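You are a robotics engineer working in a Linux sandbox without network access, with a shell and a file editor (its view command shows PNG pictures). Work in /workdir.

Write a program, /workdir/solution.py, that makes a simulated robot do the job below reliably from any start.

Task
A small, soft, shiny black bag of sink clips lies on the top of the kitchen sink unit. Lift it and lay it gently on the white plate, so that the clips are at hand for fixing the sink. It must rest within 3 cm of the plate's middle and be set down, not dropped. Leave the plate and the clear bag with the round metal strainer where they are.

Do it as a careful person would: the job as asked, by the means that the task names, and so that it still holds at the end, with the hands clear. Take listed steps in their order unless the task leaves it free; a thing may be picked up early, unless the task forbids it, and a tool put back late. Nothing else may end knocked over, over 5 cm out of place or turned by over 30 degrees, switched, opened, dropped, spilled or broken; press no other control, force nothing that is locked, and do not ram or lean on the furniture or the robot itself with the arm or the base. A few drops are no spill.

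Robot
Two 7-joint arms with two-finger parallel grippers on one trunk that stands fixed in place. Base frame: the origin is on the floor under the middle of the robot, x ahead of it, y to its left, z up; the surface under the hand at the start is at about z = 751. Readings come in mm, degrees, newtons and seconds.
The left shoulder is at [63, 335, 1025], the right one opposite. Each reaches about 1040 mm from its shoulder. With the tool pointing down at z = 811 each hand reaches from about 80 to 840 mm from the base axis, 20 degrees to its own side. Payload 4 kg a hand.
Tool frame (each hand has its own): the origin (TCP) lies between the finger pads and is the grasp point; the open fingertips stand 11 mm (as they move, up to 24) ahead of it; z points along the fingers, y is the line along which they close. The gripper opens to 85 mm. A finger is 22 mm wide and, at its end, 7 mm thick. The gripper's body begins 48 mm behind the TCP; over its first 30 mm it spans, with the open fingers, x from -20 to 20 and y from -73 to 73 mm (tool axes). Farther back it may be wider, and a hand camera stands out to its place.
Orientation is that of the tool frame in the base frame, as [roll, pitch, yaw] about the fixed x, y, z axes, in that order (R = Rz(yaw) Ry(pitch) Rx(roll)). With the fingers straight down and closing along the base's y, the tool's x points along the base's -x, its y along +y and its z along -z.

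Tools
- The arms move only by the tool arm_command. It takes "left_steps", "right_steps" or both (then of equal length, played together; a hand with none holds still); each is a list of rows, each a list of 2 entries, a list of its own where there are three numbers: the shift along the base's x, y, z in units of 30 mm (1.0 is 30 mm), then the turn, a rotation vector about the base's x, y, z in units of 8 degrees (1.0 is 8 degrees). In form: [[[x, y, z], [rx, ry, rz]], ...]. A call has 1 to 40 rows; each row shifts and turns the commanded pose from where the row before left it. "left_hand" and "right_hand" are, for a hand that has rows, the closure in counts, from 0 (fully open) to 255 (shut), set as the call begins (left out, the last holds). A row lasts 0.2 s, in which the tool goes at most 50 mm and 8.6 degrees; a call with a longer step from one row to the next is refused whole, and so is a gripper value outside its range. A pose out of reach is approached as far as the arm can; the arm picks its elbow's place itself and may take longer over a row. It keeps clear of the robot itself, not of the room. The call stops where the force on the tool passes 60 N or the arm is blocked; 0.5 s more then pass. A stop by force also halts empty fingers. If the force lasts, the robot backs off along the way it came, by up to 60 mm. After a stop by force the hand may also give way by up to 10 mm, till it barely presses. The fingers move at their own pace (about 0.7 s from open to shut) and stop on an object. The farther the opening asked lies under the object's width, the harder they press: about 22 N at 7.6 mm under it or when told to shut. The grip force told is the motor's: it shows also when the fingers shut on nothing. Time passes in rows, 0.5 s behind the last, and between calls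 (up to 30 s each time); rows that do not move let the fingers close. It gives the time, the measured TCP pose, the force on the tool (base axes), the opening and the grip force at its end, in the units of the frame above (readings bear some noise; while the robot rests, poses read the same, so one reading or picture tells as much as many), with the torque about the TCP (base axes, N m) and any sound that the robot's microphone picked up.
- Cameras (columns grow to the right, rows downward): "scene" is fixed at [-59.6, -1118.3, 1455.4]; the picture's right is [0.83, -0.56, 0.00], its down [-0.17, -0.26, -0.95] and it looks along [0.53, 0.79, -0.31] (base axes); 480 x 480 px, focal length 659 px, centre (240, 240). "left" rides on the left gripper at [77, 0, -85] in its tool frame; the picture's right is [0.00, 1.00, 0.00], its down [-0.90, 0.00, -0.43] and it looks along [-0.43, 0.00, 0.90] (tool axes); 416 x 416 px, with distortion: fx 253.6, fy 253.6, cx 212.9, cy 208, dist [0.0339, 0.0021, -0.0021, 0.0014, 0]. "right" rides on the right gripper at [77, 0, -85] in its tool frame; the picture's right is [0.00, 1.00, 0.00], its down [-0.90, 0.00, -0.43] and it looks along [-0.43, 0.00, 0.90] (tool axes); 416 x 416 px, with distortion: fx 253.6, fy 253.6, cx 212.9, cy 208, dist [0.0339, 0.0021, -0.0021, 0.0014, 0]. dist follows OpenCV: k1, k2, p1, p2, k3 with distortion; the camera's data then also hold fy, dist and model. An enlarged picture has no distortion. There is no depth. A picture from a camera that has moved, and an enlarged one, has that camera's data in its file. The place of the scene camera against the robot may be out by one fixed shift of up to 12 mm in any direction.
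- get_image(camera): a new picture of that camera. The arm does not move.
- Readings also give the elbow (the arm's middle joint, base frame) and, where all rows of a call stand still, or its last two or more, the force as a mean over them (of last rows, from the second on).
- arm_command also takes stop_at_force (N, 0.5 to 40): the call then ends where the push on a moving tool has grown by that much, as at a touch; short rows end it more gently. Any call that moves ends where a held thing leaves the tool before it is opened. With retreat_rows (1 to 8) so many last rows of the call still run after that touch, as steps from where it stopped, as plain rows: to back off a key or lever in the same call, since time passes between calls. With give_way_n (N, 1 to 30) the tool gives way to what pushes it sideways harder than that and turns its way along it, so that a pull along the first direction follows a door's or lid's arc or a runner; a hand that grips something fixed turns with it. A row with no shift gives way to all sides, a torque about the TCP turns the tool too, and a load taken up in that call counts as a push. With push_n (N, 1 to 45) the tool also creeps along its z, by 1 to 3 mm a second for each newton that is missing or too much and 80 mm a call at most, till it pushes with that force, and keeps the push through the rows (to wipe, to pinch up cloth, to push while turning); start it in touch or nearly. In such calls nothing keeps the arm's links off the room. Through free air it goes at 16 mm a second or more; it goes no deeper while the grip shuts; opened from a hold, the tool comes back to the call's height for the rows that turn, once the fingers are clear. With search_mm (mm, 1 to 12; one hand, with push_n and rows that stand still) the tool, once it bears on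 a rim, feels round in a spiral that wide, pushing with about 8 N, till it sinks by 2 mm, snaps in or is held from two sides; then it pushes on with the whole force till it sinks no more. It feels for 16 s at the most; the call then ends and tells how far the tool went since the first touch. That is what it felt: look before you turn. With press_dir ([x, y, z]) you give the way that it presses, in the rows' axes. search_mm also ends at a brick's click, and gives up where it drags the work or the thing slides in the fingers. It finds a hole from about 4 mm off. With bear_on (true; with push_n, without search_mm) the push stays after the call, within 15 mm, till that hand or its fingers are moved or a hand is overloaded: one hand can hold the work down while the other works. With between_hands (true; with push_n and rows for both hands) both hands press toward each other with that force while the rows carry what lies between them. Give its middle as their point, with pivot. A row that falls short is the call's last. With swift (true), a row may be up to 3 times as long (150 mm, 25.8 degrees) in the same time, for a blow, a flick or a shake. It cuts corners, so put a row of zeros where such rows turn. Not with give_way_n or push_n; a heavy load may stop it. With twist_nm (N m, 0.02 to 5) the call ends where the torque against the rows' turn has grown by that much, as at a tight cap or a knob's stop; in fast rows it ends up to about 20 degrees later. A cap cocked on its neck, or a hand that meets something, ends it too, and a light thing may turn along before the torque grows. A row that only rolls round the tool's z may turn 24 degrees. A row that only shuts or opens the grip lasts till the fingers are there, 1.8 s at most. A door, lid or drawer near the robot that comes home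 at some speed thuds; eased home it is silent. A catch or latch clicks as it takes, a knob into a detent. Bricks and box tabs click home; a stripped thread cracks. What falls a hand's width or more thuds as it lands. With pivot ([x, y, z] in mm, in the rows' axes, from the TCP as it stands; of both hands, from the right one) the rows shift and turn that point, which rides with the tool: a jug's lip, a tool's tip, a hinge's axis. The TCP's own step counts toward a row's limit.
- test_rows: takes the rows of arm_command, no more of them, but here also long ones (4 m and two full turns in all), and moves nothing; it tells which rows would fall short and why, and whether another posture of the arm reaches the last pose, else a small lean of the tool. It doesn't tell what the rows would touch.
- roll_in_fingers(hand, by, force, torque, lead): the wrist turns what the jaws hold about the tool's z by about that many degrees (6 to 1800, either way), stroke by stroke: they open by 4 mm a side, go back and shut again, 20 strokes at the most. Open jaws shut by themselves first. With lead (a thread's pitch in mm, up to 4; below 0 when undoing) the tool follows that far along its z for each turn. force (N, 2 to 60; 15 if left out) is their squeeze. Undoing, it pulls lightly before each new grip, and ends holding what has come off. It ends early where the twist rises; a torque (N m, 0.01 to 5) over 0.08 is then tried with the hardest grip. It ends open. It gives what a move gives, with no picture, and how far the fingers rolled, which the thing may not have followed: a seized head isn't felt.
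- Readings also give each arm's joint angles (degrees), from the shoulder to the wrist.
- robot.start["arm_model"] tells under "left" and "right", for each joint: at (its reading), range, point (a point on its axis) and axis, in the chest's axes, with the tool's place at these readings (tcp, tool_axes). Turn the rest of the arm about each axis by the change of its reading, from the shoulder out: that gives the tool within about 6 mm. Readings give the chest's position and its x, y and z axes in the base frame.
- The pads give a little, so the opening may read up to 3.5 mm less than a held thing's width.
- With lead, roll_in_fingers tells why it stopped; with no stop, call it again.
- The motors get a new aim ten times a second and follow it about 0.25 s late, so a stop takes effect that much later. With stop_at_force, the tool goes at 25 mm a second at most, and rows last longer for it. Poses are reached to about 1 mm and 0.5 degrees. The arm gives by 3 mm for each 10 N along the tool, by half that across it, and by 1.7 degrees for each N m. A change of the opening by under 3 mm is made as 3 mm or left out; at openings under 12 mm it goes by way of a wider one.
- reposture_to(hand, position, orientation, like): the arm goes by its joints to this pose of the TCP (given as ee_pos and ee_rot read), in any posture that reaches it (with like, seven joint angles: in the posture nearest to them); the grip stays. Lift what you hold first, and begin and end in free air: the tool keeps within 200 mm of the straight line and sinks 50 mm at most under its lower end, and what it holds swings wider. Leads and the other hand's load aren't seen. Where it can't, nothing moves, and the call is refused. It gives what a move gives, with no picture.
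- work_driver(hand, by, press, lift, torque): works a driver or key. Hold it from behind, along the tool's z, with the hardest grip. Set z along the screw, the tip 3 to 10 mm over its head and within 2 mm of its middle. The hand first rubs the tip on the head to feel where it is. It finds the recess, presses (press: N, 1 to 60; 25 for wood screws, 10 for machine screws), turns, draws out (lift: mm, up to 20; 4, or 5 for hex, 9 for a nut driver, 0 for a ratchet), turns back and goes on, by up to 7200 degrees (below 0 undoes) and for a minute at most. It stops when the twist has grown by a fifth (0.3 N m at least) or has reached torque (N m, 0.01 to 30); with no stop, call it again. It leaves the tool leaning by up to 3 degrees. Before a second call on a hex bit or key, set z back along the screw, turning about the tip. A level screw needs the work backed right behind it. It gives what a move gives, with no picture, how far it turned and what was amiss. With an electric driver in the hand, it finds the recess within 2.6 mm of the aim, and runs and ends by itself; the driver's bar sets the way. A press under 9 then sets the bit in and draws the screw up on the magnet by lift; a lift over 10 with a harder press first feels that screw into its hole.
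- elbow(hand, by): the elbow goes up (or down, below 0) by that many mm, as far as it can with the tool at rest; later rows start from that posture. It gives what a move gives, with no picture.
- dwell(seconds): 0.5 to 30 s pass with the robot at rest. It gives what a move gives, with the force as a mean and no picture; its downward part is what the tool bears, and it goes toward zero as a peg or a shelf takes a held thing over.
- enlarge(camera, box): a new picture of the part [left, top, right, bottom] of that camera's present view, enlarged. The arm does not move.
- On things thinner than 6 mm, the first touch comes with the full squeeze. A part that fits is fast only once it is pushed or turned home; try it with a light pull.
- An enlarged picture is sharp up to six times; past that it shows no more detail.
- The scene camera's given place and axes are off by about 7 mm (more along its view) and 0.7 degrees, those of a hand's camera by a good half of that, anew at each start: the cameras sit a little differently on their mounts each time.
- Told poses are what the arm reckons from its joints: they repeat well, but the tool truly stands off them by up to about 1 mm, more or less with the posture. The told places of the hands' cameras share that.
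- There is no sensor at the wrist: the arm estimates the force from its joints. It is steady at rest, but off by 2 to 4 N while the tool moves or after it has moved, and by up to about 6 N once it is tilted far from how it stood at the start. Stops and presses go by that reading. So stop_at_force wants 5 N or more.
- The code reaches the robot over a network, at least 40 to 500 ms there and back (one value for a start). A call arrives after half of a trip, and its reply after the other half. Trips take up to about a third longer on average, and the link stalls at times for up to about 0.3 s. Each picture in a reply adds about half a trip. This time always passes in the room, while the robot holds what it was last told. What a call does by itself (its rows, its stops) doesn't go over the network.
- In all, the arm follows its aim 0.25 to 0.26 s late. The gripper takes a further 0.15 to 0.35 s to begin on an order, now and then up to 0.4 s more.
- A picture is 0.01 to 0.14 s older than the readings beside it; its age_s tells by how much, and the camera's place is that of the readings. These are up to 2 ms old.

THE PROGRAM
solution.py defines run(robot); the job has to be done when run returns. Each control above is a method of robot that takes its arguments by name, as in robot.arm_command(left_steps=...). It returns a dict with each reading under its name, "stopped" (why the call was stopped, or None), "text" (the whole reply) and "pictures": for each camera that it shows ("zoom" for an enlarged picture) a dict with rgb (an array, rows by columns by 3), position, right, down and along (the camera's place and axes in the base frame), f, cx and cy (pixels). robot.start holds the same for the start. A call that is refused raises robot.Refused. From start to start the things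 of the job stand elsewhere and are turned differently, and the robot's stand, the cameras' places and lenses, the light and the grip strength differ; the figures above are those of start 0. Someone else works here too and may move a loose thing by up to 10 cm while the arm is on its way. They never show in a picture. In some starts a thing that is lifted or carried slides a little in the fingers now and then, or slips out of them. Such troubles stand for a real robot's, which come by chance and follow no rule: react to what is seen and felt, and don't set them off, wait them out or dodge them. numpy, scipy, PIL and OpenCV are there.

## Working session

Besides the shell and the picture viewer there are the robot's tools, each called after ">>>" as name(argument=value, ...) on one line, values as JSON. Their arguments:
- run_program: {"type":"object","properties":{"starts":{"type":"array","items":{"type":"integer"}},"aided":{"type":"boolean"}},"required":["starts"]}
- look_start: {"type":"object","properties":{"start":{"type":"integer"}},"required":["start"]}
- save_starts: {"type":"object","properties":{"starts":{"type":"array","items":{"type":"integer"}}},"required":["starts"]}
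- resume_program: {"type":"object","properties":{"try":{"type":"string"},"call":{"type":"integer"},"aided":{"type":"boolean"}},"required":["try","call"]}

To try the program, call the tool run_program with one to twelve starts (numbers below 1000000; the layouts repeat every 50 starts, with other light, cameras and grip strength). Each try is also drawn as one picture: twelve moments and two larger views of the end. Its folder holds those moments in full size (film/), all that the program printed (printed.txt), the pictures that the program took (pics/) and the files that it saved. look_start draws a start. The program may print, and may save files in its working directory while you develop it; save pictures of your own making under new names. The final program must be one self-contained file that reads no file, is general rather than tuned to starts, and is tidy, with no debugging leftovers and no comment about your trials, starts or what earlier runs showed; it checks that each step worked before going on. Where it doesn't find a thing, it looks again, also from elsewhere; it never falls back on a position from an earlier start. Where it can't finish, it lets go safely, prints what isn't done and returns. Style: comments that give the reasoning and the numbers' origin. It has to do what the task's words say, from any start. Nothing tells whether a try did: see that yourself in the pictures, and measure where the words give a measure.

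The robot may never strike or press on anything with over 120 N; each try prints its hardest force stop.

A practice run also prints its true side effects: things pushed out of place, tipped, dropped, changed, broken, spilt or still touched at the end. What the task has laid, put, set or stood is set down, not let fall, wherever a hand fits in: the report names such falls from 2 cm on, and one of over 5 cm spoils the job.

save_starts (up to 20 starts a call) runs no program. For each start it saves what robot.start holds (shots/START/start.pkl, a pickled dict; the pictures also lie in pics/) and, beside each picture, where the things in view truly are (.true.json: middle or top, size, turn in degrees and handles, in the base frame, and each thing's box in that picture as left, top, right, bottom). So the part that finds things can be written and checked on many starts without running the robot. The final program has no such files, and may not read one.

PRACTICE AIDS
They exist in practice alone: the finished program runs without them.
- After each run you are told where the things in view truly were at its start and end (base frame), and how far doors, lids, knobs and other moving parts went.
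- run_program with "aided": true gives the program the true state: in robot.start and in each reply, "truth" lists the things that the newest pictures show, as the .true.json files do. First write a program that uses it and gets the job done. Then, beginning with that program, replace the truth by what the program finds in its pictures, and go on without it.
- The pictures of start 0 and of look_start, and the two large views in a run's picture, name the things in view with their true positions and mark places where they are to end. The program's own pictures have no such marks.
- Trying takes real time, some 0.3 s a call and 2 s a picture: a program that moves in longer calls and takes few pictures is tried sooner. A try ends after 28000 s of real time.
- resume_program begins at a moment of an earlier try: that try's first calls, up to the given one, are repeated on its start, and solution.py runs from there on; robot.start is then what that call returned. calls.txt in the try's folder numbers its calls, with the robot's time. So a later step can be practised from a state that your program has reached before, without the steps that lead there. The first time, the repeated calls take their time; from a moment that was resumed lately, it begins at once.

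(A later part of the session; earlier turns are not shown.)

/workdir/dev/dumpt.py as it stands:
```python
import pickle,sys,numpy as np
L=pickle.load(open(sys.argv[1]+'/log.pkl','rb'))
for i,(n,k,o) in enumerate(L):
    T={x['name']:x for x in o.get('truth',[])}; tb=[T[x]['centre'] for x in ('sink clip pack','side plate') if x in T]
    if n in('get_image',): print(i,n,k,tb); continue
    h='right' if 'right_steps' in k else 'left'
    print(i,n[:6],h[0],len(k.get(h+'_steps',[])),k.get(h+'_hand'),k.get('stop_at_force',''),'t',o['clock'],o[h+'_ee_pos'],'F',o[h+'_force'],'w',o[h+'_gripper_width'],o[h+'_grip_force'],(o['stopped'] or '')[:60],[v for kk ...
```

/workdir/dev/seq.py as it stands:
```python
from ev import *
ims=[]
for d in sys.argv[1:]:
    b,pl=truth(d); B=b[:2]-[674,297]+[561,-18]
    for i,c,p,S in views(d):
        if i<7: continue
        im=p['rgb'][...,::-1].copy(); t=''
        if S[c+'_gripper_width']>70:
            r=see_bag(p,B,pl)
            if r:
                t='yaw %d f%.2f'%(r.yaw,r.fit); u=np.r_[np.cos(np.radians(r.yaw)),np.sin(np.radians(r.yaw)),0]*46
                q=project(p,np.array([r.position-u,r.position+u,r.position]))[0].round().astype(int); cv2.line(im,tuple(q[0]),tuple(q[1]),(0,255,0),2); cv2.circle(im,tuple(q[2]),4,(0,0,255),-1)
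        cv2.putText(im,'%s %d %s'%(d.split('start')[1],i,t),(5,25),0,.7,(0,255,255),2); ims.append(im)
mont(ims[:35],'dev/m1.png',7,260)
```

```bash
cd /workdir; python dev/dumpt.py runs/019_start1018 | sed -n '18,66p' | cut -c1-190; echo; python dev/dumpt.py runs/019_start1005 | sed -n '18,56p' | cut -c1-190; python dev/seq.py runs/019_start1018 runs/019_start1005
```

```text
17 arm_co l 5 175  t 33.3 [737.1, 256.5, 1012.0] F [1.3, 1.5, -1.0] w 27.2 0.0   [[731.0, 192.0, 772.0], [561.0, -301.0, 927.0]]
18 arm_co l 5 210  t 35.4 [737.1, 256.4, 1012.0] F [1.3, 1.5, -0.9] w 15.2 0.2   [[731.0, 192.0, 772.0], [561.0, -301.0, 927.0]]
19 arm_co l 5 0  t 37.9 [737.0, 256.7, 1012.1] F [1.2, 1.6, -0.8] w 85.1 0.1   [[731.0, 192.0, 772.0], [561.0, -301.0, 927.0]]
20 arm_co l 2 0  t 38.9 [736.8, 256.3, 1041.9] F [-0.4, 0.5, -1.9] w 85.1 0.0   [[731.0, 192.0, 772.0], [561.0, -301.0, 927.0]]
21 get_image {'camera': 'left'} [[731.0, 192.0, 772.0], [561.0, -301.0, 927.0]]
22 arm_co l 2 0  t 40.6 [770.4, 326.8, 1047.2] F [0.5, -0.7, -0.8] w 85.1 0.0   [[731.0, 192.0, 772.0], [561.0, -301.0, 927.0]]
23 get_image {'camera': 'left'} [[731.0, 192.0, 772.0], [561.0, -301.0, 927.0]]
24 arm_co l 5 0  t 43.1 [569.7, 325.7, 1046.5] F [1.2, 1.3, -1.5] w 85.1 0.0   [[731.0, 192.0, 772.0], [561.0, -301.0, 927.0]]
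25 get_image {'camera': 'left'} [[731.0, 192.0, 772.0], [561.0, -301.0, 927.0]]
26 arm_co l 6 0  t 45.6 [728.0, 182.0, 1011.2] F [-0.2, 1.2, -1.3] w 85.1 0.1   [[731.0, 192.0, 772.0], [561.0, -301.0, 927.0]]
27 arm_co l 28 0 15 t 51.8 [728.2, 182.4, 874.4] F [0.3, 1.7, 0.2] w 85.1 0.0   [[731.0, 192.0, 772.0], [561.0, -301.0, 927.0]]
28 get_image {'camera': 'left'} [[731.0, 192.0, 772.0], [561.0, -301.0, 927.0]]
29 arm_co l 4 0  t 53.9 [727.3, 181.8, 1011.3] F [1.1, 1.4, -1.7] w 85.1 0.0   [[731.0, 192.0, 772.0], [561.0, -301.0, 927.0]]
30 arm_co l 4 0  t 55.5 [733.7, 192.7, 1011.7] F [1.6, 0.4, -2.4] w 85.1 0.1   [[731.0, 192.0, 772.0], [561.0, -301.0, 927.0]]
31 arm_co l 28 0 15 t 61.7 [733.7, 193.6, 873.9] F [1.1, 1.6, -0.5] w 85.1 0.1   [[731.0, 192.0, 772.0], [561.0, -301.0, 927.0]]
32 arm_co l 3 0  t 63.0 [733.0, 190.6, 832.5] F [1.7, -2.9, 0.3] w 85.1 0.1   [[731.0, 192.0, 772.0], [561.0, -301.0, 927.0]]
33 arm_co l 11 0 10 t 64.0 [732.1, 190.7, 830.2] F [0.8, -2.9, -3.0] w 85.1 0.0 stopped in row 2 (left hand): the force on the tool changed   [[731.0, 192.0, 772.0], [561.0, -301.0, 927.0]]
34 arm_co l 15 0  t 67.7 [733.8, 192.4, 1044.0] F [0.9, 0.5, -2.7] w 85.1 0.2   [[731.0, 191.0, 773.0], [561.0, -301.0, 927.0]]
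35 get_image {'camera': 'left'} [[731.0, 191.0, 773.0], [561.0, -301.0, 927.0]]
36 arm_co l 7 0  t 70.6 [733.0, 198.3, 1013.0] F [0.6, 0.3, -1.1] w 85.1 0.2   [[731.0, 191.0, 773.0], [561.0, -301.0, 927.0]]
37 arm_co l 28 0 15 t 76.8 [732.8, 197.3, 876.0] F [0.9, 0.5, 0.0] w 85.1 0.0   [[731.0, 191.0, 773.0], [561.0, -301.0, 927.0]]
38 get_image {'camera': 'left'} [[731.0, 191.0, 773.0], [561.0, -301.0, 927.0]]
39 arm_co l 4 0  t 78.7 [731.9, 197.0, 1012.8] F [0.9, -0.5, -1.1] w 85.1 0.1   [[731.0, 191.0, 773.0], [561.0, -301.0, 927.0]]
40 arm_co l 9 0  t 81.1 [728.4, 189.0, 1011.6] F [1.5, 0.5, -1.8] w 85.1 0.0   [[731.0, 191.0, 773.0], [561.0, -301.0, 927.0]]
41 arm_co l 28 0 15 t 87.4 [728.5, 188.9, 875.2] F [1.2, -0.3, -0.3] w 85.1 0.1   [[731.0, 191.0, 773.0], [561.0, -301.0, 927.0]]
42 arm_co l 3 0  t 88.6 [729.0, 189.2, 850.5] F [-1.8, -3.4, 24.3] w 85.7 0.0   [[731.0, 191.0, 773.0], [561.0, -301.0, 927.0]]
43 arm_co l 13 0  t 91.9 [728.5, 188.5, 1024.7] F [0.3, 0.3, -3.2] w 85.1 0.0   [[731.0, 191.0, 773.0], [561.0, -301.0, 927.0]]
44 arm_co l 11 0  t 96.8 [330.2, 180.3, 1109.4] F [1.8, 0.2, -1.2] w 85.1 0.3   [[731.0, 191.0, 773.0], [561.0, -301.0, 927.0]]
45 repost l 0 None  t 103.5 [519.4, 259.6, 1070.1] F [1.0, -0.1, -1.7] w 85.1 0.1   [[731.0, 191.0, 773.0], [561.0, -301.0, 927.0]]
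46 get_image {'camera': 'left'} [[731.0, 191.0, 773.0], [561.0, -301.0, 927.0]]
47 arm_co l 9 0  t 107.0 [734.6, 201.5, 1010.7] F [0.6, -0.4, -0.5] w 85.1 0.2   [[731.0, 191.0, 773.0], [561.0, -301.0, 927.0]]
48 arm_co l 28 0 15 t 113.2 [735.1, 201.4, 874.5] F [-0.2, 0.6, -1.0] w 85.1 0.0   [[731.0, 191.0, 773.0], [561.0, -301.0, 927.0]]
49 get_image {'camera': 'left'} [[731.0, 191.0, 773.0], [561.0, -301.0, 927.0]]
50 arm_co l 4 0  t 115.1 [734.5, 201.6, 1011.1] F [1.3, 0.0, -1.6] w 85.1 0.0   [[731.0, 191.0, 773.0], [561.0, -301.0, 927.0]]
51 arm_co l 6 0  t 117.0 [730.6, 189.4, 1010.2] F [1.1, 1.2, -1.9] w 85.1 0.0   [[731.0, 191.0, 773.0], [561.0, -301.0, 927.0]]
52 arm_co l 28 0 15 t 123.2 [730.9, 190.0, 872.7] F [1.3, 0.9, -0.5] w 85.1 0.1   [[731.0, 191.0, 773.0], [561.0, -301.0, 927.0]]
53 arm_co l 3 0  t 124.5 [731.0, 188.5, 831.9] F [1.6, -2.6, 1.4] w 85.1 0.0   [[731.0, 191.0, 773.0], [561.0, -301.0, 927.0]]
54 arm_co l 11 0 10 t 126.0 [729.6, 188.7, 818.5] F [0.2, -2.6, -1.6] w 85.1 0.1 stopped in row 4 (left hand): the force on the tool changed   [[731.0, 191.0, 772.0], [561.0, -301.0, 927.0]]
55 arm_co l 15 0  t 129.6 [730.9, 190.1, 1043.4] F [1.1, 0.4, -1.3] w 85.1 0.1   [[731.0, 192.0, 773.0], [561.0, -301.0, 927.0]]
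56 get_image {'camera': 'left'} [[731.0, 192.0, 773.0], [561.0, -301.0, 927.0]]
57 arm_co l 2 0  t 131.4 [731.7, 195.0, 1013.2] F [0.0, 1.4, -1.7] w 85.1 0.0   [[731.0, 192.0, 773.0], [561.0, -301.0, 927.0]]
58 arm_co l 28 0 15 t 137.6 [732.1, 194.6, 875.8] F [1.6, 0.2, -0.2] w 85.1 0.1   [[731.0, 192.0, 773.0], [561.0, -301.0, 927.0]]
59 get_image {'camera': 'left'} [[731.0, 192.0, 773.0], [561.0, -301.0, 927.0]]
60 arm_co l 4 0  t 139.4 [731.3, 194.7, 1012.1] F [1.6, 0.9, -2.8] w 85.1 0.1   [[731.0, 192.0, 773.0], [561.0, -301.0, 927.0]]
61 arm_co l 7 0  t 141.8 [733.3, 197.1, 1012.5] F [0.8, -0.4, -2.8] w 85.1 0.0   [[731.0, 192.0, 773.0], [561.0, -301.0, 927.0]]
62 arm_co l 28 0 15 t 148.0 [732.8, 197.1, 874.3] F [1.9, 1.1, -0.4] w 85.1 0.1   [[731.0, 192.0, 773.0], [561.0, -301.0, 927.0]]
63 arm_co l 3 0  t 149.3 [733.2, 197.1, 832.4] F [1.5, 0.9, -0.3] w 85.1 0.1   [[731.0, 192.0, 773.0], [561.0, -301.0, 927.0]]
64 arm_co l 11 0 10 t 152.1 [732.9, 196.9, 777.0] F [1.2, 0.5, -0.2] w 85.1 0.0   [[733.0, 192.0, 772.0], [561.0, -301.0, 927.0]]
65 arm_co l 5 140  t 154.1 [733.8, 196.9, 793.0] F [1.1, 1.0, 3.8] w 41.6 19.5   [[738.0, 194.0, 780.0], [561.0, -301.0, 927.0]]

17 arm_co l 5 175  t 35.5 [667.0, 198.6, 1011.9] F [-1.9, 0.2, -1.2] w 26.4 0.0   [[655.0, 158.0, 776.0], [665.0, -315.0, 927.0]]
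18 arm_co l 5 210  t 37.8 [667.0, 198.6, 1011.9] F [-1.9, 0.2, -1.1] w 14.5 0.1   [[655.0, 158.0, 776.0], [665.0, -315.0, 927.0]]
19 arm_co l 5 0  t 40.4 [667.0, 198.7, 1011.9] F [-2.0, 0.4, -1.3] w 85.1 0.1   [[655.0, 158.0, 776.0], [665.0, -315.0, 927.0]]
20 arm_co l 3 0  t 41.9 [666.6, 199.3, 1041.4] F [-1.8, -1.9, -1.5] w 85.1 0.0   [[655.0, 158.0, 776.0], [665.0, -315.0, 927.0]]
21 get_image {'camera': 'left'} [[655.0, 158.0, 776.0], [665.0, -315.0, 927.0]]
22 arm_co l 10 0  t 46.0 [668.6, 170.0, 1011.8] F [-2.2, -0.3, 0.3] w 85.1 0.1   [[655.0, 158.0, 776.0], [665.0, -315.0, 927.0]]
23 arm_co l 28 0 15 t 52.4 [669.0, 169.8, 874.2] F [-0.9, -0.3, 1.4] w 85.1 0.1   [[655.0, 158.0, 776.0], [665.0, -315.0, 927.0]]
24 get_image {'camera': 'left'} [[655.0, 158.0, 776.0], [665.0, -315.0, 927.0]]
25 arm_co l 4 0  t 55.5 [668.3, 169.1, 1010.1] F [-0.5, 1.6, 1.8] w 85.1 0.0   [[655.0, 158.0, 776.0], [665.0, -315.0, 927.0]]
26 arm_co l 3 0  t 57.0 [665.9, 186.6, 1009.4] F [-0.5, -0.8, -0.5] w 85.1 0.0   [[655.0, 158.0, 776.0], [665.0, -315.0, 927.0]]
27 arm_co l 28 0 15 t 64.2 [666.3, 187.0, 872.7] F [-1.6, -0.8, 0.4] w 85.1 0.2   [[655.0, 158.0, 776.0], [665.0, -315.0, 927.0]]
28 arm_co l 3 0  t 65.6 [665.8, 187.3, 831.4] F [-2.4, 0.9, 1.1] w 85.1 0.1   [[656.0, 158.0, 777.0], [665.0, -315.0, 927.0]]
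29 arm_co l 11 0 10 t 68.7 [666.6, 186.8, 777.5] F [-1.4, 0.3, 4.0] w 85.1 0.2   [[655.0, 157.0, 775.0], [665.0, -315.0, 927.0]]
30 arm_co l 5 140  t 70.6 [666.1, 187.0, 786.6] F [-0.6, 0.0, 3.8] w 37.3 1.9   [[644.0, 160.0, 778.0], [665.0, -315.0, 927.0]]
31 arm_co l 5 175  t 73.0 [665.9, 186.8, 788.0] F [-1.2, -0.3, 4.8] w 26.7 4.2   [[644.0, 160.0, 779.0], [665.0, -315.0, 927.0]]
32 arm_co l 23 175  t 74.6 [666.2, 186.7, 828.4] F [-1.7, 0.3, -0.7] w 26.1 0.0 stopped in row 5 (left hand): the held thing left the tool;   [[641.0, 159.0, 778.0], [665.0, -315.0, 927.0]]
33 arm_co l 5 210  t 76.9 [666.2, 186.7, 828.5] F [-1.7, 0.4, -0.7] w 14.9 0.0   [[641.0, 159.0, 778.0], [665.0, -315.0, 927.0]]
34 arm_co l 5 0  t 79.9 [666.2, 186.7, 828.6] F [-1.7, 0.5, -0.8] w 85.1 0.1   [[641.0, 159.0, 778.0], [665.0, -315.0, 927.0]]
35 arm_co l 15 0  t 83.7 [666.0, 186.9, 1040.9] F [-0.9, 0.1, -1.0] w 85.1 0.1   [[641.0, 159.0, 778.0], [665.0, -315.0, 927.0]]
36 get_image {'camera': 'left'} [[641.0, 159.0, 778.0], [665.0, -315.0, 927.0]]
37 arm_co l 4 0  t 86.5 [659.2, 173.0, 1011.1] F [-2.6, -0.9, 1.2] w 85.1 0.1   [[641.0, 159.0, 778.0], [665.0, -315.0, 927.0]]
38 arm_co l 28 0 15 t 92.9 [660.1, 172.3, 873.7] F [-1.8, 1.0, 2.6] w 85.1 0.1   [[641.0, 159.0, 778.0], [665.0, -315.0, 927.0]]
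39 get_image {'camera': 'left'} [[641.0, 159.0, 778.0], [665.0, -315.0, 927.0]]
40 arm_co l 3 0  t 95.1 [659.3, 179.0, 831.6] F [0.6, -0.4, 0.5] w 85.1 0.0   [[641.0, 159.0, 778.0], [665.0, -315.0, 927.0]]
41 arm_co l 11 0 10 t 98.3 [662.4, 172.6, 791.9] F [-1.8, 0.6, 1.1] w 85.1 0.1 stopped in row 11 (left hand): the arm was blocked (forearm   [[646.0, 156.0, 778.0], [665.0, -315.0, 927.0]]
42 arm_co l 5 140  t 100.8 [662.4, 173.0, 802.5] F [-1.7, -0.3, -0.6] w 41.6 0.8   [[649.0, 149.0, 778.0], [665.0, -315.0, 927.0]]
43 arm_co l 5 175  t 102.8 [662.4, 172.9, 802.5] F [-1.8, -0.5, -0.8] w 25.7 0.9   [[647.0, 146.0, 777.0], [665.0, -315.0, 927.0]]
44 arm_co l 5 210  t 105.1 [662.4, 172.8, 802.9] F [-1.7, -0.7, 0.1] w 12.9 0.9   [[648.0, 146.0, 778.0], [665.0, -315.0, 927.0]]
45 arm_co l 5 0  t 108.1 [662.3, 172.7, 802.1] F [-1.7, -0.7, -0.7] w 85.1 0.0   [[648.0, 144.0, 778.0], [665.0, -315.0, 927.0]]
46 arm_co l 17 0  t 112.4 [662.4, 173.4, 1041.7] F [-2.1, 0.4, 0.3] w 85.1 0.1   [[648.0, 145.0, 778.0], [665.0, -315.0, 927.0]]
47 get_image {'camera': 'left'} [[648.0, 145.0, 778.0], [665.0, -315.0, 927.0]]
48 arm_co l 7 0  t 115.7 [666.2, 160.4, 1011.8] F [-2.4, 0.0, 0.3] w 85.1 0.0   [[648.0, 145.0, 778.0], [665.0, -315.0, 927.0]]
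49 arm_co l 28 0 15 t 122.3 [666.4, 159.9, 874.6] F [-2.6, -1.2, 0.9] w 85.1 0.0   [[648.0, 145.0, 778.0], [665.0, -315.0, 927.0]]
50 get_image {'camera': 'left'} [[648.0, 145.0, 778.0], [665.0, -315.0, 927.0]]
51 arm_co l 3 0  t 124.5 [667.8, 154.4, 832.9] F [-1.7, 0.4, 0.6] w 85.1 0.0   [[648.0, 145.0, 778.0], [665.0, -315.0, 927.0]]
52 arm_co l 11 0 10 t 127.5 [667.9, 154.1, 777.4] F [-2.1, 0.4, 0.4] w 85.1 0.1   [[652.0, 148.0, 777.0], [665.0, -315.0, 927.0]]
53 arm_co l 5 140  t 129.5 [667.7, 153.2, 793.1] F [-3.9, -0.8, 7.6] w 41.2 23.0   [[658.0, 153.0, 786.0], [665.0, -315.0, 927.0]]
54 arm_co l 23 140  t 135.0 [667.7, 154.6, 1010.5] F [-0.6, 0.1, -4.4] w 40.3 14.4   [[659.0, 154.0, 999.0], [665.0, -315.0, 927.0]]
55 arm_co l 18 140  t 139.4 [630.0, -286.9, 1010.4] F [-1.8, -0.7, -2.0] w 39.9 12.9   [[625.0, -281.0, 998.0], [665.0, -315.0, 927.0]]
```

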